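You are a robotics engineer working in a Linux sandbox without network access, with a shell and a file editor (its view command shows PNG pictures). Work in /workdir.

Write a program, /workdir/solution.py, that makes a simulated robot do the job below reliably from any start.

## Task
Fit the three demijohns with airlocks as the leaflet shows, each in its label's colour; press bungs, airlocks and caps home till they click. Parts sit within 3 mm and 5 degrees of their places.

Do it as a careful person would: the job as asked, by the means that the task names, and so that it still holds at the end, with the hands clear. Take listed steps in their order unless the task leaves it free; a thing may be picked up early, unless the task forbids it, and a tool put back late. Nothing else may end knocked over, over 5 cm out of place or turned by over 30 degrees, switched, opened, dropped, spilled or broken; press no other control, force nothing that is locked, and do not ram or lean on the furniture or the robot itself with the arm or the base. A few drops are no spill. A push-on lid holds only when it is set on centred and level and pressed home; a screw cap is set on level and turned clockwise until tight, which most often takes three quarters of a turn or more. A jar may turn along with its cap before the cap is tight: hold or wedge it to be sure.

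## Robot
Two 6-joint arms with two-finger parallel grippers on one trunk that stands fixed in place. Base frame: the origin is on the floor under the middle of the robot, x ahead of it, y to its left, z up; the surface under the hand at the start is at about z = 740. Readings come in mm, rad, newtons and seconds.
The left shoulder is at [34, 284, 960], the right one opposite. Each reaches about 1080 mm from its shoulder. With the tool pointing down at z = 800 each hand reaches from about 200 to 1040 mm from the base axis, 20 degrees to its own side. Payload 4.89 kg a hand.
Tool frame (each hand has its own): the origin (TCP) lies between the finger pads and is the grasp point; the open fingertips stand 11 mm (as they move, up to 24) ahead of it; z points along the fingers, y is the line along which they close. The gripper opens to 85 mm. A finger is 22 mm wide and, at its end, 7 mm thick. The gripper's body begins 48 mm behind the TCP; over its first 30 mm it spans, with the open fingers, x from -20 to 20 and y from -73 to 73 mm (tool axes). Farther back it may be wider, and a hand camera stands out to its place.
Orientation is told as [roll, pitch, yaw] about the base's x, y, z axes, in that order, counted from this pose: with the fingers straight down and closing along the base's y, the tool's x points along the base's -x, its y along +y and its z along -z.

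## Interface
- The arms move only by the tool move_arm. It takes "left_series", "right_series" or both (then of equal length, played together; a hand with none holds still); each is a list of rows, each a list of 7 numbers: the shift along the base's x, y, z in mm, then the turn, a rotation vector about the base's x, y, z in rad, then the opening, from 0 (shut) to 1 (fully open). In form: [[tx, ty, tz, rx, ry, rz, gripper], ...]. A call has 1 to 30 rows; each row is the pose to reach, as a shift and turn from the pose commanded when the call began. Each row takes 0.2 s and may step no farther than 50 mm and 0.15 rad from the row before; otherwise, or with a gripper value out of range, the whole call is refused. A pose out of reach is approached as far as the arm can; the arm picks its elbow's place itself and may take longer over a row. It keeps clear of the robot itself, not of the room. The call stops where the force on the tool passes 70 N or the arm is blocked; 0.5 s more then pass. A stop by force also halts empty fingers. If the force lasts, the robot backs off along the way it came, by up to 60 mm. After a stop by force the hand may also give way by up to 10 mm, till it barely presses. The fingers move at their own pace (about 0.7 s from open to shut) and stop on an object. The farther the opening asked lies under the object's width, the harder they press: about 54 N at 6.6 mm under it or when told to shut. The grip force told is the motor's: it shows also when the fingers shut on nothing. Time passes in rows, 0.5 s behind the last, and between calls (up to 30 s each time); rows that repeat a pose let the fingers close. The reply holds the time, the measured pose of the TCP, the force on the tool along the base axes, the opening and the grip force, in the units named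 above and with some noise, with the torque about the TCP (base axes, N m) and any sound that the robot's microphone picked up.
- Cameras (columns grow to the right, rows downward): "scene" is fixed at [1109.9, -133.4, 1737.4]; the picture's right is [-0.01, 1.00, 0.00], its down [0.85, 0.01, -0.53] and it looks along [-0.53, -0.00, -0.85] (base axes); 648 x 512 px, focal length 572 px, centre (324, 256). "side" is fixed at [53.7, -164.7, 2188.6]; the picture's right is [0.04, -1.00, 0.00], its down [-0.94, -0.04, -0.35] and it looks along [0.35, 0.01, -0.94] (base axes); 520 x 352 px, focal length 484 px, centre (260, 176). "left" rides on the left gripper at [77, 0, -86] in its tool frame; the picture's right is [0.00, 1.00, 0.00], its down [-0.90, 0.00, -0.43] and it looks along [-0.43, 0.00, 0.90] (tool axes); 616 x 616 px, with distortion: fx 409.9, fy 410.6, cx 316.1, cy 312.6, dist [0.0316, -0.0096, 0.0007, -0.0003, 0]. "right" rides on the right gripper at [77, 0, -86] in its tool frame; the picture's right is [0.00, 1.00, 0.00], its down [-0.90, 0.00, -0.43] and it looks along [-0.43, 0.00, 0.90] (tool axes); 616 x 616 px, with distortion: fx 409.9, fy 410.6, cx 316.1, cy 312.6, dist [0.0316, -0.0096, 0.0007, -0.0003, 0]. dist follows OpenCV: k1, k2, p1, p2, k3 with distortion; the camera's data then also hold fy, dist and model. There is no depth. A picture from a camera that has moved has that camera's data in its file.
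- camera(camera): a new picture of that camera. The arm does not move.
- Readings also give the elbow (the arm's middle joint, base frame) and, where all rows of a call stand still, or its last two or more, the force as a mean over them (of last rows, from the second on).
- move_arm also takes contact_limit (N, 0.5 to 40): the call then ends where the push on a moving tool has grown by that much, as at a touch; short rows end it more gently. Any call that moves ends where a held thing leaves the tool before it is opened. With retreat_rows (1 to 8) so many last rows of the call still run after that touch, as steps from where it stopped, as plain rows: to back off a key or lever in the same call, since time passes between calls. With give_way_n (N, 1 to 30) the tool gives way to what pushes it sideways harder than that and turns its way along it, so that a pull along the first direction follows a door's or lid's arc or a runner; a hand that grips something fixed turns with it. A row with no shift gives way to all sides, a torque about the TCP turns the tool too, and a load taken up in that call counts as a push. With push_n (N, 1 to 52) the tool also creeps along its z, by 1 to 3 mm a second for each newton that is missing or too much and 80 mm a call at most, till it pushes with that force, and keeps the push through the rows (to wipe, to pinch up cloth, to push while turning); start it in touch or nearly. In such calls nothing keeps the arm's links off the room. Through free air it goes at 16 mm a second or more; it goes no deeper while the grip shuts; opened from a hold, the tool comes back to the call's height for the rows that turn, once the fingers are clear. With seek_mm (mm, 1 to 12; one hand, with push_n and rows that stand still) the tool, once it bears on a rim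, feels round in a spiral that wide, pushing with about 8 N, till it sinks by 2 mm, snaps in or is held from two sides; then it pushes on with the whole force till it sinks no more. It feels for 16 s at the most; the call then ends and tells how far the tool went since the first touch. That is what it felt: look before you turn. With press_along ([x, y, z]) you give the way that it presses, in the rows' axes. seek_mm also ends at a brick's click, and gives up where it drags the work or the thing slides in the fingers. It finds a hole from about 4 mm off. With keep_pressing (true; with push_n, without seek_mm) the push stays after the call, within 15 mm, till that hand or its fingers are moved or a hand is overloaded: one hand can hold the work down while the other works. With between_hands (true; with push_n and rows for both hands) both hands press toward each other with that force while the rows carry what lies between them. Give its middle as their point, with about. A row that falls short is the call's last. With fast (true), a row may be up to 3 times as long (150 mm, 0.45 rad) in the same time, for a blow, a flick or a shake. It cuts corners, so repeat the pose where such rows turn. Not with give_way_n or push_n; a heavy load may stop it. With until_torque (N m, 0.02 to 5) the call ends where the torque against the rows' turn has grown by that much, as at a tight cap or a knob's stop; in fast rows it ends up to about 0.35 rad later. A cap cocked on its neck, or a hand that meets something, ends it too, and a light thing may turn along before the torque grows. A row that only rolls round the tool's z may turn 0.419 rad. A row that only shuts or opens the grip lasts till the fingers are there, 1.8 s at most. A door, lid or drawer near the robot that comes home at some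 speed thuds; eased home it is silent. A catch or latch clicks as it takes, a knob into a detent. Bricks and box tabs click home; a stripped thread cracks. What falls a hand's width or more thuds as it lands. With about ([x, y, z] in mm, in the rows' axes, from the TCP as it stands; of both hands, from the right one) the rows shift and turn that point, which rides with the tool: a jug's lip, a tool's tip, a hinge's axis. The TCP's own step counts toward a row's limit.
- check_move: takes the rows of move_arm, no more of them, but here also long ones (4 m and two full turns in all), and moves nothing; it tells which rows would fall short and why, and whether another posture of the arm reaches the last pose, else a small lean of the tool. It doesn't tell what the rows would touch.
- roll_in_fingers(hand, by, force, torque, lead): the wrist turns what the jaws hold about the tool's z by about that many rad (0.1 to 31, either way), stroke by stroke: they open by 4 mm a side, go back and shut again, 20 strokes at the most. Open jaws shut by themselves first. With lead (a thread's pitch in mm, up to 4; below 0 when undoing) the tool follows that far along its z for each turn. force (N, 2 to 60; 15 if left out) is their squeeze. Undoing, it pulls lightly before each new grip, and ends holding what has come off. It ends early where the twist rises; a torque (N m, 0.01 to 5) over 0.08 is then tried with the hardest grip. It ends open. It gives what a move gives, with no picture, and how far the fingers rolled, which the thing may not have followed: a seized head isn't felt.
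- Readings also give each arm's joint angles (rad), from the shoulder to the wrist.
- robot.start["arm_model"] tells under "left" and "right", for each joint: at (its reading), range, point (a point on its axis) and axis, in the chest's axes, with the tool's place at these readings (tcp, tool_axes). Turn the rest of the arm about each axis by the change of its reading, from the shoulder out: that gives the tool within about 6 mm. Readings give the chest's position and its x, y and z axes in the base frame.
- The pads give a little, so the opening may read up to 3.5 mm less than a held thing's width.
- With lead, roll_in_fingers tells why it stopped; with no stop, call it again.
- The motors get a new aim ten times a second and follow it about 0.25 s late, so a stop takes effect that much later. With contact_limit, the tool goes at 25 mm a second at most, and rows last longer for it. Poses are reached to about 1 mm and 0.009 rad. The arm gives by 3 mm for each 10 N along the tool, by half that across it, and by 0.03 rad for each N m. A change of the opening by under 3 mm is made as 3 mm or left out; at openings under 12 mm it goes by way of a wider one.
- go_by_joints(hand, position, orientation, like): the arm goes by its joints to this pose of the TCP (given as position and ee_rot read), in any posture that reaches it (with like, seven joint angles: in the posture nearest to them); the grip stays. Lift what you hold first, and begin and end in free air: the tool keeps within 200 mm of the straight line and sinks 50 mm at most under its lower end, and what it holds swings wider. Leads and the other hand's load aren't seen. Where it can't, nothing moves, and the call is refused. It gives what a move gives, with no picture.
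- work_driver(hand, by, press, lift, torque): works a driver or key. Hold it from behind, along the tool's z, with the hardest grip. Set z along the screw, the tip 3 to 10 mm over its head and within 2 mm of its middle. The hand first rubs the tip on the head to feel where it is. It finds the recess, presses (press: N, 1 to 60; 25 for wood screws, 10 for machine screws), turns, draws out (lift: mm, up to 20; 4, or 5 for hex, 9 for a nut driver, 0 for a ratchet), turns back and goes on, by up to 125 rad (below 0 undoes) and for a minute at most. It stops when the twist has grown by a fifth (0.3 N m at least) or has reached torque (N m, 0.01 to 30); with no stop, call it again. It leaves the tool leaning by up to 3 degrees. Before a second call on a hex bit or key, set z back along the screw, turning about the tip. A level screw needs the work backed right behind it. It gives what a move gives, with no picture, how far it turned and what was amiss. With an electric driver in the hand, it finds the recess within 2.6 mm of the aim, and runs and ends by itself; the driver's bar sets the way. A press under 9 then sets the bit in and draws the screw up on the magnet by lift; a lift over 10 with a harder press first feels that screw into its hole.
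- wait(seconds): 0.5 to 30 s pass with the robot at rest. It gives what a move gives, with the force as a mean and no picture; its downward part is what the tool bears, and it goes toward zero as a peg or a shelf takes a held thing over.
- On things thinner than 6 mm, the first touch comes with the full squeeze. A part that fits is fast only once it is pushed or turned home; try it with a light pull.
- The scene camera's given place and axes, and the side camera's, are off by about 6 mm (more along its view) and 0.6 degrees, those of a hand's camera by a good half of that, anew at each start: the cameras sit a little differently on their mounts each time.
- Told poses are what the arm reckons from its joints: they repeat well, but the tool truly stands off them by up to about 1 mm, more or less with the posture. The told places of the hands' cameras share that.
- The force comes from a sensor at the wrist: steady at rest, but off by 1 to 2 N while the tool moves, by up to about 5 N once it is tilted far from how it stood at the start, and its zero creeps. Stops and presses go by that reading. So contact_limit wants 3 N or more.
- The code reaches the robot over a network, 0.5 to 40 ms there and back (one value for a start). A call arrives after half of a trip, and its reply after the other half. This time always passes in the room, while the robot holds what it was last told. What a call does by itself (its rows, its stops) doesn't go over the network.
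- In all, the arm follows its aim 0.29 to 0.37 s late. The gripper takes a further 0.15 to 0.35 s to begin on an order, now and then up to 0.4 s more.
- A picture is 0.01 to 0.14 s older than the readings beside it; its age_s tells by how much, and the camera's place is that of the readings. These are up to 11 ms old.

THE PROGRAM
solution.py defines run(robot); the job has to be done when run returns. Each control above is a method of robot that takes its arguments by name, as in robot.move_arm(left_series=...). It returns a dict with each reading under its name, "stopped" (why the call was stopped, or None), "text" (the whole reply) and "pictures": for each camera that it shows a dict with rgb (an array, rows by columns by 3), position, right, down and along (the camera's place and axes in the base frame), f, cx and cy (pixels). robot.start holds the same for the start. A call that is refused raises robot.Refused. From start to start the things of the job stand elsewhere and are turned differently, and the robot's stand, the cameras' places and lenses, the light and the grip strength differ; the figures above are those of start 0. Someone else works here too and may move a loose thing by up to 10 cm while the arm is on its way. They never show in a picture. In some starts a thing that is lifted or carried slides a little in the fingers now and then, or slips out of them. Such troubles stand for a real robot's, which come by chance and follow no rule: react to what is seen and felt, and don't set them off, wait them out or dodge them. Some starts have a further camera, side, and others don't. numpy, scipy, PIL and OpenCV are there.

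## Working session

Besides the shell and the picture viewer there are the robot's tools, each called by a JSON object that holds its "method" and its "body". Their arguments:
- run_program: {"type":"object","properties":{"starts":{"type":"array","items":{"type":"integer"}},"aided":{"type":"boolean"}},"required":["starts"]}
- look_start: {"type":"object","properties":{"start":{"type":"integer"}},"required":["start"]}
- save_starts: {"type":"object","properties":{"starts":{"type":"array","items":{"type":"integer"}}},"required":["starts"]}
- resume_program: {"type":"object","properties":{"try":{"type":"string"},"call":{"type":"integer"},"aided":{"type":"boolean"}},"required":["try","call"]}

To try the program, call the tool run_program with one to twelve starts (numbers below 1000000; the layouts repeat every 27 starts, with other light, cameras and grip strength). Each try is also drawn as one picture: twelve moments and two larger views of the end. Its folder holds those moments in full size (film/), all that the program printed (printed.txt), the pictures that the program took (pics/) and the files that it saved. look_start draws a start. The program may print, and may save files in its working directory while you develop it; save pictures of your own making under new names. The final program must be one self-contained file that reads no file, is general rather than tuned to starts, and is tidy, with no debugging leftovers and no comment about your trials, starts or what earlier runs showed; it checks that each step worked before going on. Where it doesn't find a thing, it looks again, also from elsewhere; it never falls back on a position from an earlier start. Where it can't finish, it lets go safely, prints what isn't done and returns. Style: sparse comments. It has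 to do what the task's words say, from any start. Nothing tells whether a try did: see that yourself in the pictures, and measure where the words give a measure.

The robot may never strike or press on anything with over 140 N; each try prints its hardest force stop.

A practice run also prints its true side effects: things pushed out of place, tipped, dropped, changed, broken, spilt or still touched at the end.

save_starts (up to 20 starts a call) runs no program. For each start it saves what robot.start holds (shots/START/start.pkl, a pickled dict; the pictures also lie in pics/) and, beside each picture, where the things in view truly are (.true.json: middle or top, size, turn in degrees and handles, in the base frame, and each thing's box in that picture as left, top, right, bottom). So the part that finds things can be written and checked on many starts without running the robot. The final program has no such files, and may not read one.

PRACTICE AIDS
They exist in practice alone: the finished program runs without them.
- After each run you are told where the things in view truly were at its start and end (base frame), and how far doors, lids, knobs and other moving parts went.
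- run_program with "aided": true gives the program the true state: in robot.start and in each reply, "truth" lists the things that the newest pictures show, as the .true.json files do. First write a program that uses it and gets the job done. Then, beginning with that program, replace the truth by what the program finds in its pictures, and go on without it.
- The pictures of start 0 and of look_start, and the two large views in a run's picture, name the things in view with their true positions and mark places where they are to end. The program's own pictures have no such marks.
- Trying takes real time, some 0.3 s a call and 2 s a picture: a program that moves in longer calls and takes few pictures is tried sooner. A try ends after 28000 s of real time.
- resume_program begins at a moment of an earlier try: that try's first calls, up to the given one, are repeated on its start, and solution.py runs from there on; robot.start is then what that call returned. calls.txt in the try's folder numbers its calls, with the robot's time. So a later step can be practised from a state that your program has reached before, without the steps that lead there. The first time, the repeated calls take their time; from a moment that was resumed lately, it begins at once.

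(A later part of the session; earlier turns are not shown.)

```bash
cd /workdir; ls -la . src old tmp runs; wc -l src/*.py; cat src/a_model.py
```

```text
.:
total 48
drwxr-xr-x  9 agent agent 4096 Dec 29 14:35 .
drwxr-xr-x 22 root  root  4096 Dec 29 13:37 ..
drwxr-xr-x  2 agent agent 4096 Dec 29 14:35 old
drwxr-xr-x  2 agent agent 4096 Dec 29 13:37 pics
drwxr-xr-x  7 agent agent 4096 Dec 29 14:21 runs
drwxr-xr-x 49 agent agent 4096 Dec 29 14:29 shots
-rw-r--r--  1 agent agent 9663 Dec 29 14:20 solution.py
drwxr-xr-x  2 agent agent 4096 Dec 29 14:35 src
drwxr-xr-x  3 agent agent 4096 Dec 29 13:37 start0
drwxr-xr-x  2 agent agent 4096 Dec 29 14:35 tmp

old:
total 28
drwxr-xr-x 2 agent agent 4096 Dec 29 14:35 .
drwxr-xr-x 9 agent agent 4096 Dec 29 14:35 ..
-rw-r--r-- 1 agent agent 1508 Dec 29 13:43 base.py
-rw-r--r-- 1 agent agent 1418 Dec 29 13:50 x2.py
-rw-r--r-- 1 agent agent 3068 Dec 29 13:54 x3.py
-rw-r--r-- 1 agent agent 2711 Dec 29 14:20 x4.py
-rw-r--r-- 1 agent agent 2570 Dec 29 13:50 x_base.py

runs:
total 28
drwxr-xr-x 7 agent agent 4096 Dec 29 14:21 .
drwxr-xr-x 9 agent agent 4096 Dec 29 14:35 ..
drwxr-xr-x 4 agent agent 4096 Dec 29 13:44 003_start0
drwxr-xr-x 4 agent agent 4096 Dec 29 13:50 004_start0
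drwxr-xr-x 4 agent agent 4096 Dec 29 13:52 005_start0
drwxr-xr-x 4 agent agent 4096 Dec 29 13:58 006_start0
drwxr-xr-x 4 agent agent 4096 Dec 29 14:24 007_start0

src:
total 44
drwxr-xr-x 2 agent agent  4096 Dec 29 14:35 .
drwxr-xr-x 9 agent agent  4096 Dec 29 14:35 ..
-rw-r--r-- 1 agent agent 15200 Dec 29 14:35 a_model.py
-rw-r--r-- 1 agent agent 18051 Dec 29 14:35 b_vision.py

tmp:
total 7604
drwxr-xr-x 2 agent agent    4096 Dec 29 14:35 .
drwxr-xr-x 9 agent agent    4096 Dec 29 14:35 ..
-rw-r--r-- 1 agent agent  417999 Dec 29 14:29 a.jpg
-rw-r--r-- 1 agent agent 2209854 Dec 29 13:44 a.png
-rw-r--r-- 1 agent agent  434684 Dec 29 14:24 b.jpg
-rw-r--r-- 1 agent agent 1895667 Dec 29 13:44 b.png
-rw-r--r-- 1 agent agent     940 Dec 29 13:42 lay.py
-rw-r--r-- 1 agent agent  937568 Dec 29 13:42 m0.jpg
-rw-r--r-- 1 agent agent  940928 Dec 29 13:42 m1.jpg
-rw-r--r-- 1 agent agent  890367 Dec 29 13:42 m2.jpg
-rw-r--r-- 1 agent agent     637 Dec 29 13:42 mont.py
-rw-r--r-- 1 agent agent    4382 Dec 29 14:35 old_geom.py
-rw-r--r-- 1 agent agent    1196 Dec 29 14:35 rect.py
-rw-r--r-- 1 agent agent     611 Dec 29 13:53 show.py
-rw-r--r-- 1 agent agent     738 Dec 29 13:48 t1.py
-rw-r--r-- 1 agent agent     908 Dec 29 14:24 t2.py
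-rw-r--r-- 1 agent agent    1557 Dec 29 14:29 t3.py
  373 src/a_model.py
  363 src/b_vision.py
  736 total
"""Fits three demijohns with collar, bung, airlock, bell float and dust cap.

Lengths are in mm, angles in rad and places in the base frame, unless said otherwise.
"""
import itertools
from dataclasses import dataclass, replace
from functools import cached_property
from typing import NamedTuple

import cv2
import numpy as np
from scipy import ndimage
from scipy.optimize import least_squares
from scipy.sparse.csgraph import dijkstra
from scipy.spatial.transform import Rotation

X, Y, Z = np.eye(3)
DOWN = np.diag([-1.0, 1.0, -1.0])
TABLE = 740.0
COLOURS = ('red', 'yellow', 'blue')


class Setback(Exception):
    """A step did not work out and has to be tried afresh."""


# ---------------------------------------------------------------- geometry

def norm(v):
    return np.linalg.norm(v, axis=-1)


def unit(v):
    return v / np.maximum(norm(v), 1e-9)[..., None]


def turn(vector):
    return Rotation.from_rotvec(vector).as_matrix()


def heading(angle):
    return np.array([np.cos(angle), np.sin(angle), 0.0])


def bearing(v):
    return np.arctan2(v[1], v[0])


def crosswise(axis):
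    a = unit(np.cross(axis, X if abs(axis[0]) < 0.7 else Y))
    return a, np.cross(axis, a)


def tool_axes(yaw=0.0, pitch=0.0):
    """Axes of a tool that points down, leant by pitch so that it points towards yaw."""
    return turn(Z * yaw) @ turn(-Y * pitch) @ DOWN


def slab(start, ray, low, high):
    ray = np.where(abs(ray) < 1e-9, 1e-9, ray)
    a, b = (low - start) / ray, (high - start) / ray
    return np.minimum(a, b), np.maximum(a, b)


def circle(centre, axis, radius, step=2.0):
    """Points and tangents."""
    angle = np.linspace(0, 2 * np.pi, max(12, int(2 * np.pi * radius / step)), endpoint=False)
    a, b = crosswise(axis)
    radial = np.outer(np.cos(angle), a) + np.outer(np.sin(angle), b)
    return centre + radius * radial, np.cross(axis, radial)


def line(a, b, step=2.0):
    """Points and tangents."""
    count = max(1, int(norm(b - a) / step))
    return (a + np.outer((np.arange(count) + 0.5) / count, b - a), np.tile(unit(b - a), (count, 1)))


def joined(curves):
    return tuple(np.concatenate(column) for column in zip(*curves))


class Tube(NamedTuple):
    foot: np.ndarray
    axis: np.ndarray
    length: float
    outer: float
    inner: float = 0.0

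    def ends(self, radius):
        ring = circle(self.foot, self.axis, radius, radius / 4)[0]
        return ring, ring + self.length * self.axis

    def corners(self):
        return np.concatenate(self.ends(self.outer))

    def distance(self, points):
        d = points - self.foot
        along = d @ self.axis
        radial = norm(d - along[..., None] * self.axis) - self.outer
        axial = np.maximum(-along, along - self.length)
        return (np.hypot(np.maximum(radial, 0), np.maximum(axial, 0))
                + np.minimum(np.maximum(radial, axial), 0))

    def hides(self, points, eye, skin=0.3):
        start, ray = points - self.foot, eye - points
        height, rise = start @ self.axis, ray @ self.axis
        a, b = start - np.outer(height, self.axis), ray - np.outer(rise, self.axis)
        first, last = np.clip(slab(height, rise, skin, self.length - skin), 0, 1)
        nearest = np.clip(-(a * b).sum(-1) / ((b * b).sum(-1) + 1e-9), first, last)
        least, *ends = (norm(a + t[:, None] * b) for t in (nearest, first, last))
        return (first < last) & (least < self.outer - skin) & (np.maximum(*ends) > self.inner + skin)

    def flanks(self, eye):
        """The two straight lines of the outline."""
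        flat = eye - self.foot - self.axis * ((eye - self.foot) @ self.axis)
        if norm(flat) < 1.2 * self.outer:
            return []
        cos, u = self.outer / norm(flat), unit(flat)
        feet = [self.foot + self.outer * (cos * u + s * np.sqrt(1 - cos ** 2) * np.cross(self.axis, u))
                for s in (-1, 1)]
        return [line(foot, foot + self.length * self.axis) for foot in feet]


class Box(NamedTuple):
    centre: np.ndarray
    axes: np.ndarray
    half: np.ndarray

    def lattice(self, step):
        grids = [np.linspace(-h, h, int(np.ceil(2 * h / step)) + 1) for h in self.half]
        return self.centre + np.array(list(itertools.product(*grids))) @ self.axes.T

    def corners(self):
        return self.lattice(1e4)

    def distance(self, points):
        d = abs((points - self.centre) @ self.axes) - self.half
        return norm(np.maximum(d, 0)) + np.minimum(d.max(-1), 0)

    def hides(self, points, eye, skin=0.3):
        first, last = slab((points - self.centre) @ self.axes, (eye - points) @ self.axes,
                           skin - self.half, self.half - skin)
        return np.maximum(first.max(-1), 0) < np.minimum(last.min(-1), 1)


def hidden(points, eye, solids):
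    result = np.zeros(len(points), bool)
    for solid in solids:
        result |= solid.hides(points, eye)
    return result


# ---------------------------------------------------------------- the things of the job

class Kind(NamedTuple):
    tubes: tuple    # (outer radius, inner radius, from, to), counted from the foot
    rims: tuple     # (radius, height) of the edges that show
    radius: float
    length: float
    seat: float     # height of the foot over the table once fitted
    mouth: float    # height of the foot over the table where it begins to engage
    depth: float    # how far below its top the fingertips hold it
    squeeze: float


KINDS = {
    'collar': Kind(((27, 21, 0, 12),), ((27, 0), (27, 12), (21, 0), (21, 12)),
                   27, 12, 152, 174, 10.5, 5),
    'bung': Kind(((14, 6, 0, 14), (19, 6, 14, 28)), ((19, 14), (19, 28), (6, 28), (12.5, 0)),
                 19, 28, 160, 174, 14, 4.5),
    'airlock': Kind(((5.5, 0, 0, 20), (19, 0, 20, 32), (18.5, 16, 32, 64), (5, 0, 32, 68)),
                    ((19, 20), (19, 32), (18.5, 64), (16, 64)), 19, 68, 168, 188, 22, 8),
    'float': Kind(((11, 0, 0, 31),), ((11, 0), (11, 31)), 11, 31, 208, 236, 11, 4),
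    'cap': Kind(((23, 0, 0, 21),), ((23, 0), (23, 21)), 23, 21, 225, 232, 17, 9),
}
STEPS = tuple(KINDS)


@dataclass(frozen=True, eq=False)
class Part:
    kind: str
    colour: str
    centre: np.ndarray
    axis: np.ndarray    # from its foot to its top

    def __str__(self):
        return f'{self.colour} {self.kind}'

    @property
    def shape(self):
        return KINDS[self.kind]

    @property
    def lying(self):
        return abs(self.axis[2]) < 0.7

    def at(self, height):
        return self.centre + (height - self.shape.length / 2) * self.axis

    def moved(self, shift, spin, pivot):
        R = turn(spin)
        return replace(self, centre=pivot + R @ (self.centre - pivot) + shift, axis=R @ self.axis)

    def seen_from(self, place, axes):
        return replace(self, centre=(self.centre - place) @ axes, axis=self.axis @ axes)

    def carried_to(self, place, axes):
        return replace(self, centre=place + axes @ self.centre, axis=axes @ self.axis)

    def solids(self):
        return [Tube(self.at(low), self.axis, high - low, outer, inner)
                for outer, inner, low, high in self.shape.tubes]

    def edges(self, eye):
        rims = [circle(self.at(height), self.axis, radius, min(2.0, radius / 8))
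                for radius, height in self.shape.rims]
        return joined(rims + [f for tube in self.solids()[:3] for f in tube.flanks(eye)])


def resting(kind, colour, spot, axis):
    """A part that rests on the table with its middle over the spot."""
    part = Part(kind, colour, np.array([spot[0], spot[1], TABLE]), axis)
    lowest = min(min(tube.foot[2], tube.foot[2] + tube.length * axis[2])
                 - tube.outer * np.hypot(axis[0], axis[1]) for tube in part.solids())
    return replace(part, centre=part.centre + Z * (TABLE - lowest))


@dataclass(frozen=True, eq=False)
class Stand:
    centre: np.ndarray
    yaw: float          # the row of demijohns runs along the y of this heading
    colours: tuple
    fitted: frozenset = frozenset()    # (colour, kind)

    SPACING = 120.0
    BOARD = np.array([60.0, 185.0, 5.0])
    BELLY = ((55, 10, 100), (53, 100, 110), (49, 110, 120), (44, 120, 129), (36, 129, 142))
    NECK = ((28, 0, 142, 152), (19, 15, 152, 174))

    @property
    def axes(self):
        return turn(Z * self.yaw)

    @property
    def top(self):
        return TABLE + max([174] + [KINDS[k].seat + KINDS[k].length for _, k in self.fitted])

    def jar(self, colour):
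        return self.centre + self.axes[:, 1] * self.SPACING * (self.colours.index(colour) - 1)

    def seat(self, kind, colour):
        shape = KINDS[kind]
        return Part(kind, 'white' if kind == 'float' else colour,
                    self.jar(colour) + Z * (shape.seat + shape.length / 2), Z)

    def with_parts(self, parts):
        return replace(self, fitted=self.fitted | set(parts))

    def moved(self, shift, spin, pivot):
        return replace(self, centre=pivot + turn(spin) @ (self.centre - pivot) + shift,
                       yaw=self.yaw + spin[2])

    def neck(self, colour):
        return [Tube(self.jar(colour) + Z * low, Z, high - low, outer, inner)
                for outer, inner, low, high in self.NECK]

    def solids(self):
        solids = [Box(self.centre + Z * self.BOARD[2], self.axes, self.BOARD)]
        solids += [Box(self.centre + self.axes @ [0, y, 40], self.axes, np.array([35.0, 5, 30]))
                   for y in self.SPACING * (np.arange(4) - 1.5)]
        for colour in self.colours:
            solids += [Tube(self.jar(colour) + Z * low, Z, high - low, radius)
                       for radius, low, high in self.BELLY] + self.neck(colour)
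        return solids + [s for colour, kind in self.fitted for s in self.seat(kind, colour).solids()]

    def edges(self, eye):
        corners = [self.centre + self.axes @ (self.BOARD * [x, y, 2])
                   for x, y in ((-1, -1), (1, -1), (1, 1), (-1, 1))]
        curves = [line(corners[i - 1], corners[i], 5.0) for i in range(4)]
        for colour in self.colours:
            rims = [(19, 174), (15, 174)] * ((colour, 'bung') not in self.fitted)
            rims += [(28, 152)] * ((colour, 'collar') not in self.fitted)
            curves += [circle(self.jar(colour) + Z * height, Z, radius) for radius, height in rims]
            curves += [f for tube in self.neck(colour) for f in tube.flanks(eye)]
            curves += [self.seat(kind, colour).edges(eye) for kind in ('bung', 'airlock', 'cap')
                       if (colour, kind) in self.fitted]
        return joined(curves)


# ---------------------------------------------------------------- the robot's shape

def fingertip(opening):
    """How far the fingertips stand ahead of the TCP."""
    return np.sqrt(57.5 ** 2 - (opening / 2 - 5.7) ** 2) - 33.0


def gripper_boxes(opening):
    """In the tool frame: the two pads, the other links, and the camera with its fittings."""
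    h, tip = opening / 2, fingertip(opening)
    knee, crank = (h + 25, tip - 50), (58 + 0.07 * opening, -63 - 0.29 * opening)
    bars = [((h + 3.5, tip), (h + 3.5, tip - 38), 3.5, 11), ((h + 9.5, tip - 6), (h + 9.5, tip - 44), 3.5, 10),
            ((h + 2, tip - 43), (h + 30, tip - 51), 7, 15), (knee, crank, 7, 12),
            ((h + 7, tip - 44), (13, -78), 7, 20), ((0, -60), (30, -60), 12, 20)]
    boxes = []
    for (a, b, thick, wide), side in itertools.product(bars, (1, -1)):
        a, b = np.array([0, side * a[0], a[1]]), np.array([0, side * b[0], b[1]])
        along = unit(b - a)
        boxes.append(Box((a + b) / 2, np.stack([X, np.cross(along, X), along], 1),
                         np.array([wide, thick, norm(b - a) / 2])))
    return boxes + [Box(np.array([-44.0, 0, -104]), np.eye(3), np.array([13.0, 18, 22])),
                    Box(np.array([81.0, 0, -98]), turn(-Y * 0.44), np.array([14.0, 18, 13]))]


class Kinematics:
    """Closed-form model of one arm, elbow up.

    A posture is (heading, shoulder, elbow, wrist rise, wrist side tilt, tool roll).
    """

    def __init__(self, model, chest):
        point, axis = np.array(model['point']), np.array(model['axis'])
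        lateral = axis[1]
        self.base = point[0] + chest
        self.upper = norm(np.cross(point[3] - point[1], lateral))
        self.fore = norm(np.cross(point[4] - point[3], lateral))
        self.offset = (point[5] - point[0]) @ lateral
        self.upper_offset = (point[1] - point[0]) @ lateral
        self.wrist = abs((point[6] - point[5]) @ axis[5])
        self.tool = abs((np.array(model['tcp']) - point[5]) @ axis[6])
        self.limit = np.array(model['range'])[:, 1]

    def inverse(self, place, axes):
        """Postures for poses, and whether each is comfortably within reach."""
        z = axes[..., 2]
        d = place - self.tool * z - self.base
        flat = np.maximum(np.hypot(d[..., 0], d[..., 1]), abs(self.offset))
        head = np.arctan2(d[..., 1], d[..., 0]) - np.arcsin(self.offset / flat)
        u = np.stack([np.cos(head), np.sin(head), 0 * head], -1)
        n = np.cross(Z, u)
        a = unit(np.cross(z, n))
        rise = np.arctan2(a[..., 2], (a * u).sum(-1))
        side = np.arcsin(np.clip((z * n).sum(-1), -1, 1))
        roll = np.arctan2((axes[..., 1] * a).sum(-1), -(axes[..., 0] * a).sum(-1))
        e = d - self.wrist * a
        out, up = (e * u).sum(-1), e[..., 2]
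        bend = (out ** 2 + up ** 2 - self.upper ** 2 - self.fore ** 2) / (2 * self.upper * self.fore)
        elbow = np.arccos(np.clip(bend, -1, 1))
        shoulder = np.arctan2(out, up) - np.arctan2(self.fore * np.sin(elbow),
                                                    self.upper + self.fore * np.cos(elbow))
        ok = ((abs(head) < 1.6) & (shoulder > -0.7) & (shoulder < self.limit[1] - 0.1)
              & (elbow > 0.28) & (elbow < self.limit[3] - 0.25) & (flat > abs(self.offset) + 90)
              & (shoulder + elbow + rise < self.limit[4] - 0.2) & (rise > -1.0) & (rise < 1.85)
              & (abs(side) < 1.0) & (abs(roll) < self.limit[6] - 0.06))
        return np.stack([head, shoulder, elbow, rise, side, roll], -1), ok

    def forward(self, posture):
        """Tool place, tool axes, and the arm's links as (end, end, radius)."""
        head, shoulder, elbow, rise, side, roll = (v[..., None] for v in np.moveaxis(posture, -1, 0))
        u = np.cos(head) * X + np.sin(head) * Y
        n = np.cross(Z, u)
        knee = self.base + self.upper * (np.sin(shoulder) * u + np.cos(shoulder) * Z)
        wrist1 = knee + self.fore * (np.sin(shoulder + elbow) * u + np.cos(shoulder + elbow) * Z)
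        a = np.cos(rise) * u + np.sin(rise) * Z
        wrist2 = wrist1 + self.offset * n
        wrist3 = wrist2 + self.wrist * a
        z = np.cos(side) * np.cross(n, a) + np.sin(side) * n
        x = np.sin(roll) * np.cross(a, z) - np.cos(roll) * a
        upper = self.upper_offset * n
        links = [(self.base + upper, knee + upper, 58), (knee + upper, knee, 60), (knee, wrist1, 43),
                 (wrist1 - 0.12 * self.offset * n, wrist2, 44), (wrist2 - 12 * a, wrist3 + 8 * a, 44),
                 (wrist3 - 20 * z, wrist3 + 132 * z, 41)]
        return wrist3 + self.tool * z, np.stack([x, np.cross(z, x), z], -1), links
```

```bash
cd /workdir; cat src/b_vision.py
```

```text
# ---------------------------------------------------------------- vision

def disc(radius):
    return cv2.getStructuringElement(cv2.MORPH_ELLIPSE, (2 * int(radius) + 1,) * 2)


def morph(mask, operation, radius):
    return cv2.morphologyEx(mask.astype(np.uint8), operation, disc(radius)) > 0


def sample(image, pixels):
    return cv2.remap(image, pixels.astype(np.float32), None, cv2.INTER_LINEAR)


def fill_hull(canvas, pixels, value=1):
    hull = cv2.convexHull(np.clip(pixels * 16, -1e5, 1e5).round().astype(np.int32))
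    cv2.fillConvexPoly(canvas, hull, value, shift=4)
    return canvas


def told_pose(data):
    u, _, v = np.linalg.svd(np.stack([data['right'], data['down'], data['along']], 1))
    return np.array(data['position'], float), u @ v


class Picture:
    """A picture of a hand's camera, with the pose of that hand."""

    def __init__(self, data, hand):
        self.hand, self.opening = hand, hand.opening
        self.rgb = (data['rgb'] * hand.balance).astype(np.float32)
        self.size = np.array(self.rgb.shape[1::-1])
        self.focal = np.array([data['f'], data.get('fy', data['f'])])
        self.middle = np.array([data['cx'], data['cy']])
        self.lens = np.array(data.get('dist', np.zeros(5)), float)
        self.told = told_pose(data)
        self.tool_axes = self.told[1] @ hand.mount[1].T
        self.tool_place = self.told[0] - self.tool_axes @ hand.mount[0]
        self.correct(hand.correction)

    def correct(self, correction):
        self.eye = self.told[0] + self.told[1] @ correction[:3]
        self.axes = self.told[1] @ turn(correction[3:])

    def project(self, points):
        local = (points - self.eye) @ self.axes
        flat = local[..., :2] / np.maximum(local[..., 2:], 1.0)
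        x, y = np.moveaxis(flat, -1, 0)
        k1, k2, p1, p2, k3 = self.lens
        r2 = np.minimum(x * x + y * y, 1.5)
        skew = np.stack([2 * p1 * x * y + p2 * (r2 + 2 * x * x), p1 * (r2 + 2 * y * y) + 2 * p2 * x * y], -1)
        bent = flat * (1 + r2 * (k1 + r2 * (k2 + r2 * k3)))[..., None] + skew
        return np.where(local[..., 2:] > 1.0, bent * self.focal + self.middle, -1e3)

    def on_level(self, pixel, z):
        flat = cv2.undistortPoints(((pixel - self.middle) / self.focal)[None, None], np.eye(3), self.lens)
        ray = self.axes @ np.append(flat, 1)
        return self.eye + ray * (z - self.eye[2]) / min(ray[2], -1e-3)

    def gripper(self, margin=3.0):
        """The fingers as solids; the pads keep their faces, so that a held part shows."""
        boxes = []
        for i, box in enumerate(gripper_boxes(self.opening)[:-2]):
            centre = box.centre + Y * np.sign(box.centre[1]) * margin * (i < 2)
            boxes.append(Box(self.tool_place + self.tool_axes @ centre, self.tool_axes @ box.axes,
                             box.half + margin))
        return boxes

    def shows(self, points, solids, border=5):
        pixels = self.project(points)
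        inside = ((pixels > border) & (pixels < self.size - 1 - border)).all(-1)
        inside[inside] = ~hidden(points[inside], self.eye, solids)
        return inside

    def silhouette(self, solids, margin=0):
        canvas = np.zeros(self.size[::-1], np.uint8)
        for solid in solids:
            corners = solid.corners()
            corners = corners[(corners - self.eye) @ self.axes[:, 2] > 15]
            if len(corners) > 2:
                fill_hull(canvas, self.project(corners))
        return morph(canvas, cv2.MORPH_DILATE, margin)

    def clear_of(self, solids):
        return ~(self.silhouette(self.gripper(), 4) | self.silhouette(solids, 2))

    @cached_property
    def hsv(self):
        smooth = cv2.GaussianBlur(self.rgb, (0, 0), 0.8)
        return cv2.split(cv2.cvtColor(smooth, cv2.COLOR_RGB2HSV))

    @cached_property
    def gradient(self):
        """Along columns and rows, for each colour, relative to the brightness."""
        smooth = cv2.GaussianBlur(self.rgb, (0, 0), 0.9)
        level = cv2.GaussianBlur(self.rgb.max(2), (0, 0), 8.0)[..., None] + 30
        return [cv2.Sobel(smooth, -1, dx, 1 - dx) / (8 * level) for dx in (1, 0)]

    @cached_property
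    def table(self):
        """Bare table top: wide, smooth, grey and fairly dark."""
        smooth = cv2.GaussianBlur(self.rgb, (0, 0), 2.0)
        value = smooth.max(2)
        log = np.log(smooth.mean(2) + 20)
        slope = np.hypot(cv2.Sobel(log, -1, 1, 0), cv2.Sobel(log, -1, 0, 1)) / 8
        plain = (slope < 0.018) & (value - smooth.min(2) < 0.1 * value + 3) & (value < 200)
        labels, count = ndimage.label(morph(plain & self.clear_of([]), cv2.MORPH_OPEN, 5))
        if not count:
            return plain & False
        index = np.arange(1, count + 1)
        area, level = np.bincount(labels.ravel())[1:], ndimage.mean(value, labels, index)
        usual = level[np.argmax(area / level ** 2)]
        return morph(np.isin(labels, index[(area > 600) & (level < 1.4 * usual)]), cv2.MORPH_DILATE, 3)

    @cached_property
    def masks(self):
        hue, saturation, value = self.hsv
        weight = cv2.resize(self.table.astype(np.float32), None, fx=0.125, fy=0.125, interpolation=cv2.INTER_AREA)
        small = cv2.resize(value * self.table, weight.shape[::-1], interpolation=cv2.INTER_AREA)
        ground = ((cv2.GaussianBlur(small, (0, 0), 4) + 0.1) / (cv2.GaussianBlur(weight, (0, 0), 4) + 1e-3))
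        ground = cv2.resize(ground, tuple(self.size))
        lit = value * saturation > 16
        return {'red': lit & (saturation > 0.42) & ((hue < 16) | (hue > 345)),
                'yellow': lit & (saturation > 0.5) & (hue > 38) & (hue < 68),
                'blue': lit & (saturation > 0.35) & (hue > 200) & (hue < 238),
                'white': (saturation < 0.22) & (value > 1.25 * ground + 12),
                'wood': lit & (saturation > 0.18) & (saturation < 0.65) & (hue > 18) & (hue < 48)}


class Fit(NamedTuple):
    thing: object
    support: float    # share of the edges in view that the picture bears out
    count: int


def twist(shift=(0, 0, 0), spin=(0, 0, 0)):
    return np.concatenate([shift, spin]).astype(float)


def edge_profiles(picture, points, tangents, reach):
    """Offsets across each edge, the strength of the picture's edges there, and the normals."""
    pixels = picture.project(points)
    along = unit(picture.project(points + 0.05 * tangents) - pixels)
    normals = along[:, ::-1] * [-1, 1]
    offsets = np.arange(-reach - 1, reach + 1.5, 1.0)
    places = pixels[:, None] + offsets[:, None] * normals[:, None]
    gx, gy = (sample(g, places) for g in picture.gradient)
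    across, lengthwise = (norm(gx * v[:, :1, None] + gy * v[:, 1:, None]) for v in (normals, along))
    before, here, after = across[:, :-2], across[:, 1:-1], across[:, 2:]
    peak = (here >= before) & (here > after) & (here > 1.8 * lengthwise[:, 1:-1])
    strength = peak * here ** 2 / (here ** 2 + 0.025 ** 2)
    fine = 0.5 * (after - before) / np.maximum(2 * here - before - after, 1e-6)
    return offsets[1:-1] + np.clip(fine, -0.5, 0.5), strength, normals


def fit_edges(picture, thing, pivot, motions, others=(), search=True):
    """Moves a model till its edges lie on the picture's.

    motions are twists about the pivot; the search goes up to once each of them, either way.
    """
    motions = np.array(motions)
    screens = picture.gripper() + list(others)
    support, count = 0.0, 0
    for span in (1.0, 0.25) * search + (0, 0, 0):
        points, tangents = thing.edges(picture.eye)
        seen = picture.shows(points, screens + thing.solids())
        points, tangents, count = points[seen], tangents[seen], int(seen.sum())
        if count < 20:
            return Fit(thing, 0.0, count)
        flows = motions[:, None, :3] + np.cross(motions[:, None, 3:], points - pivot)
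        flows = (picture.project(points + 0.01 * flows) - picture.project(points)) * 100
        reach = int(min(span * norm(flows).sum(0).max(), 70)) + 3
        offsets, strength, normals = edge_profiles(picture, points, tangents, reach)
        effect = (flows * normals).sum(-1).T
        rows = np.arange(count)
        if span:
            sweep = span * np.percentile(abs(effect), 90, axis=0)
            ticks = np.clip(np.ceil(sweep), 1, 11).astype(int)
            width = 1.0 + 1.5 * (sweep / ticks).max()
            tent = -(np.arange(-int(width), int(width) + 1) / width) ** 2
            score = ndimage.grey_dilation(strength, structure=tent[None], mode='constant')
            trials = np.array(list(itertools.product(*[np.linspace(-span, span, 2 * t + 1) for t in ticks])))
            columns = np.clip((trials @ effect.T).round().astype(int) + reach, 0, 2 * reach)
            amount = trials[np.argmax(score[rows, columns].mean(1) - 0.01 * norm(trials))]
        else:
            best = np.argmax(strength / (1 + (offsets / 1.5) ** 2), axis=1)
            gap, trust = offsets[rows, best], strength[rows, best]
            amount = np.zeros(len(motions))
            for _ in range(5):
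                weight = trust / (1 + ((gap - effect @ amount) / 0.8) ** 2)
                amount = np.linalg.solve((effect.T * weight) @ effect + 4 * np.eye(len(motions)),
                                         (effect.T * weight) @ gap)
            support = float(np.mean(trust * (abs(gap - effect @ amount) < 1.5)))
        move = amount @ motions
        thing = thing.moved(move[:3], move[3:], pivot)
    return Fit(thing, support, count)


def refine_resting(picture, part, others, reach=4.0):
    motions = [twist(X * reach), twist(Y * reach)] + [twist(spin=Z * 0.15)] * part.lying
    return fit_edges(picture, part, part.centre, motions, others)


def rest_poses(colour):
    """Groups of (kind, axis) in which a part of this colour can rest, likeliest first."""
    around = [heading(a) for a in np.arange(24) * np.pi / 12]
    if colour == 'white':
        return [[('float', Z)], [('float', axis) for axis in around[:12]]]
    return [[('collar', Z), ('bung', Z), ('cap', Z), ('bung', -Z), ('airlock', -Z)],
            [('airlock', axis) for axis in around],
            [('bung', unit(axis + Z * rise)) for axis in around for rise in (0, 0.42)]
            + [('cap', axis) for axis in around[:12]]]


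def match_blob(picture, colour, spot, mask, clear):
    """The resting part whose silhouette best explains the colour round a spot, and its score."""
    view = unit(spot - picture.eye)
    frame = np.array(crosswise(view))
    span, size = 76, 46
    ticks = np.arange(-span, span + 1.0)
    pixels = picture.project(spot + np.stack(np.meshgrid(ticks, ticks), -1) @ frame)
    paint, bright, known = (sample(m.astype(np.float32), pixels)
                            for m in (mask & clear, picture.masks['white'] & clear, clear))

    def flatten(points):
        rays = points - picture.eye
        return (rays * (norm(spot - picture.eye) / (rays @ view))[:, None]) @ frame.T + size

    def draw(points):
        canvas = fill_hull(np.zeros((2 * (2 * size + 1),) * 2, np.uint8), 2 * flatten(points) + 0.5)
        return cv2.resize(canvas.astype(np.float32), None, fx=0.5, fy=0.5, interpolation=cv2.INTER_AREA)

    def overlap(image, template):
        return cv2.matchTemplate(image, template, cv2.TM_CCORR)

    best = (0.0, None)
    for group in rest_poses(colour):
        for kind, axis in group:
            part = resting(kind, colour, spot, axis)
            tubes = part.solids()
            body = np.max([draw(t.corners()) for t in tubes[:2]], axis=0)
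            if kind == 'collar':
                body -= np.min([draw(end) for end in tubes[0].ends(tubes[0].inner)], axis=0)
            cup = draw(tubes[2].corners()) if kind == 'airlock' else 0 * body
            rim = cv2.dilate(body, disc(6)) - body
            if kind == 'airlock':
                in_front = axis @ view < 0
                rim, body, cup = rim * (1 - cup), body * (1 - cup * in_front), 0.35 * cup * (1 - body)
            shown = overlap(known, body + cup)
            score = ((overlap(paint, body) + (overlap(bright, cup) if kind == 'airlock' else 0))
                     / (shown + overlap(paint, rim) + 1e-3))
            share = np.minimum(shown / (body + cup).sum(), overlap(known, body) / (body.sum() + 1e-3))
            score *= np.clip(share / 0.75, 0, 1) * (0.9 + 0.1 * share)
            row, column = np.unravel_index(score.argmax(), score.shape)
            if score[row, column] > best[0]:
                ray = part.centre + (np.array([column, row]) - (span - size)) @ frame - picture.eye
                centre = picture.eye + ray * (part.centre[2] - picture.eye[2]) / ray[2]
                best = (float(score[row, column]), replace(part, centre=centre))
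        if best[0] > 0.85:
            break
    return best


def find_parts(picture, screens, on_table):
    """The loose parts in a picture, each with a score."""
    clear = picture.clear_of(screens)
    found = []
    for colour in COLOURS + ('white',):
        mask = picture.masks[colour]
        if colour == 'white':
            clear = clear & ~picture.silhouette([s for part, _ in found for s in part.solids()], 3)
        waiting = morph(mask & clear, cv2.MORPH_OPEN, 1)
        for _ in range(30):
            count, labels, stats, middles = cv2.connectedComponentsWithStats(waiting.astype(np.uint8))
            if count < 2:
                break
            blob = 1 + np.argmax(stats[1:, cv2.CC_STAT_AREA])
            spot = picture.on_level(middles[blob], TABLE + 15)
            distance = norm(spot - picture.eye)
            area = stats[blob, cv2.CC_STAT_AREA] * (distance / picture.focal[0]) ** 2
            used = labels == blob
            if 150 < area < 9000 and distance < 720 and on_table(spot):
                score, part = match_blob(picture, colour, spot, mask, clear)
                if score > 0.62:
                    fit = refine_resting(picture, part, screens)
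                    covered = picture.silhouette(fit.thing.solids(), 3)
                    if fit.support > 0.25 and (covered & used).sum() > 0.25 * used.sum():
                        found.append((fit.thing, score))
                        used, clear = covered, clear & ~(covered & mask)
            waiting &= ~used
    return found


def hollow_end(picture, part):
    """Whether the end of a cap or float that faces the camera is the open one."""
    sign = np.sign((picture.eye - part.centre) @ part.axis)
    face = part.centre + sign * part.axis * part.shape.length / 2
    ticks = np.linspace(-1, 1, 31)
    grid = np.stack(np.meshgrid(ticks, ticks), -1).reshape(-1, 2)
    grid = grid[norm(grid) <= 1] * (part.shape.radius - 1.5)
    points = face + grid @ np.array(crosswise(part.axis))
    seen = picture.shows(points, picture.gripper())
    shade = np.log(sample(cv2.GaussianBlur(picture.rgb.mean(2), (0, 0), 1.2), picture.project(points[seen])[None])[0] + 10)
    basis = np.column_stack([np.ones(seen.sum()), grid[seen], grid[seen] ** 2, grid[seen].prod(1)])
    return np.std(shade - basis @ np.linalg.lstsq(basis, shade, rcond=None)[0])


def track_stand(picture, stand, pivot, others=(), reach=5.0):
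    return fit_edges(picture, stand, pivot, [twist(X * reach), twist(Y * reach), twist(spin=Z * reach / 200)], others)


def find_stand(pictures):
    """Looks for the three coloured bands in a row; gives a rough stand, or None."""
    step = 5.0
    xs, ys = np.arange(350, 1100, step), np.arange(-650, 550, step)
    spots = np.stack([*np.meshgrid(xs, ys, indexing='ij'), np.full((len(xs), len(ys)), TABLE)], -1)
    evidence = {colour: np.zeros(spots.shape[:2], np.float32) for colour in COLOURS}
    for picture in pictures:
        facing = unit((picture.eye - spots) * [1, 1, 0])
        sideways = np.cross(Z, facing)
        layers = np.dstack([picture.masks[c] for c in COLOURS]).astype(np.float32)
        votes = 0
        for angle, (height, weight) in itertools.product(np.linspace(-0.9, 0.9, 7),
                                                         ((16, 1), (26, 1), (36, 1), (50, -1), (-8, -1))):
            radial = np.cos(angle) * facing + np.sin(angle) * sideways
            votes = votes + weight * sample(layers, picture.project(spots + 53 * radial + Z * height)) / 21
        for i, colour in enumerate(COLOURS):
            evidence[colour] = np.maximum(evidence[colour], votes[..., i])
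    best = (0.25, None)
    for yaw, colours in itertools.product(np.radians(np.arange(-60, 61, 2)), itertools.permutations(COLOURS)):
        offset = np.round(heading(yaw + np.pi / 2)[:2] * Stand.SPACING / step).astype(int)
        score = np.cbrt(np.prod([np.roll(evidence[c], (1 - i) * offset, (0, 1))
                                 for i, c in enumerate(colours)], axis=0))
        index = np.unravel_index(score.argmax(), score.shape)
        if score[index] > best[0]:
            best = (score[index], Stand(spots[index], yaw, colours))
    return best[1]


def calibrate(sightings):
    """The correction to a camera's told pose that makes its (picture, part) sightings agree."""
    anchors, rows = [], []
    for picture, part in sightings:
        top = part.at(part.shape.length)
        same = [i for i, (name, place) in enumerate(anchors) if name == str(part) and norm(place - top) < 25]
        if not same:
            anchors.append((str(part), top))
        rows.append((picture, same[0] if same else len(anchors) - 1, picture.project(top)))
    places = np.array([place for _, place in anchors])
    scale = np.array([1, 1, 1, 0.002, 0.002, 0.002])

    def misses(values):
        shifted = places + np.pad(values[6:].reshape(-1, 2), ((0, 0), (0, 1)))
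        for picture in {row[0] for row in rows}:
            picture.correct(values[:6] * scale)
        return np.concatenate([values[:6] * 0.05] + [p.project(shifted[i]) - pixel for p, i, pixel in rows])

    values = np.zeros(6 + 2 * len(anchors))
    for loss in ('soft_l1', 'cauchy'):
        values = least_squares(misses, values, loss=loss, f_scale=0.7).x
    return values[:6] * scale, float(np.median(abs(misses(values)[6:])))
```

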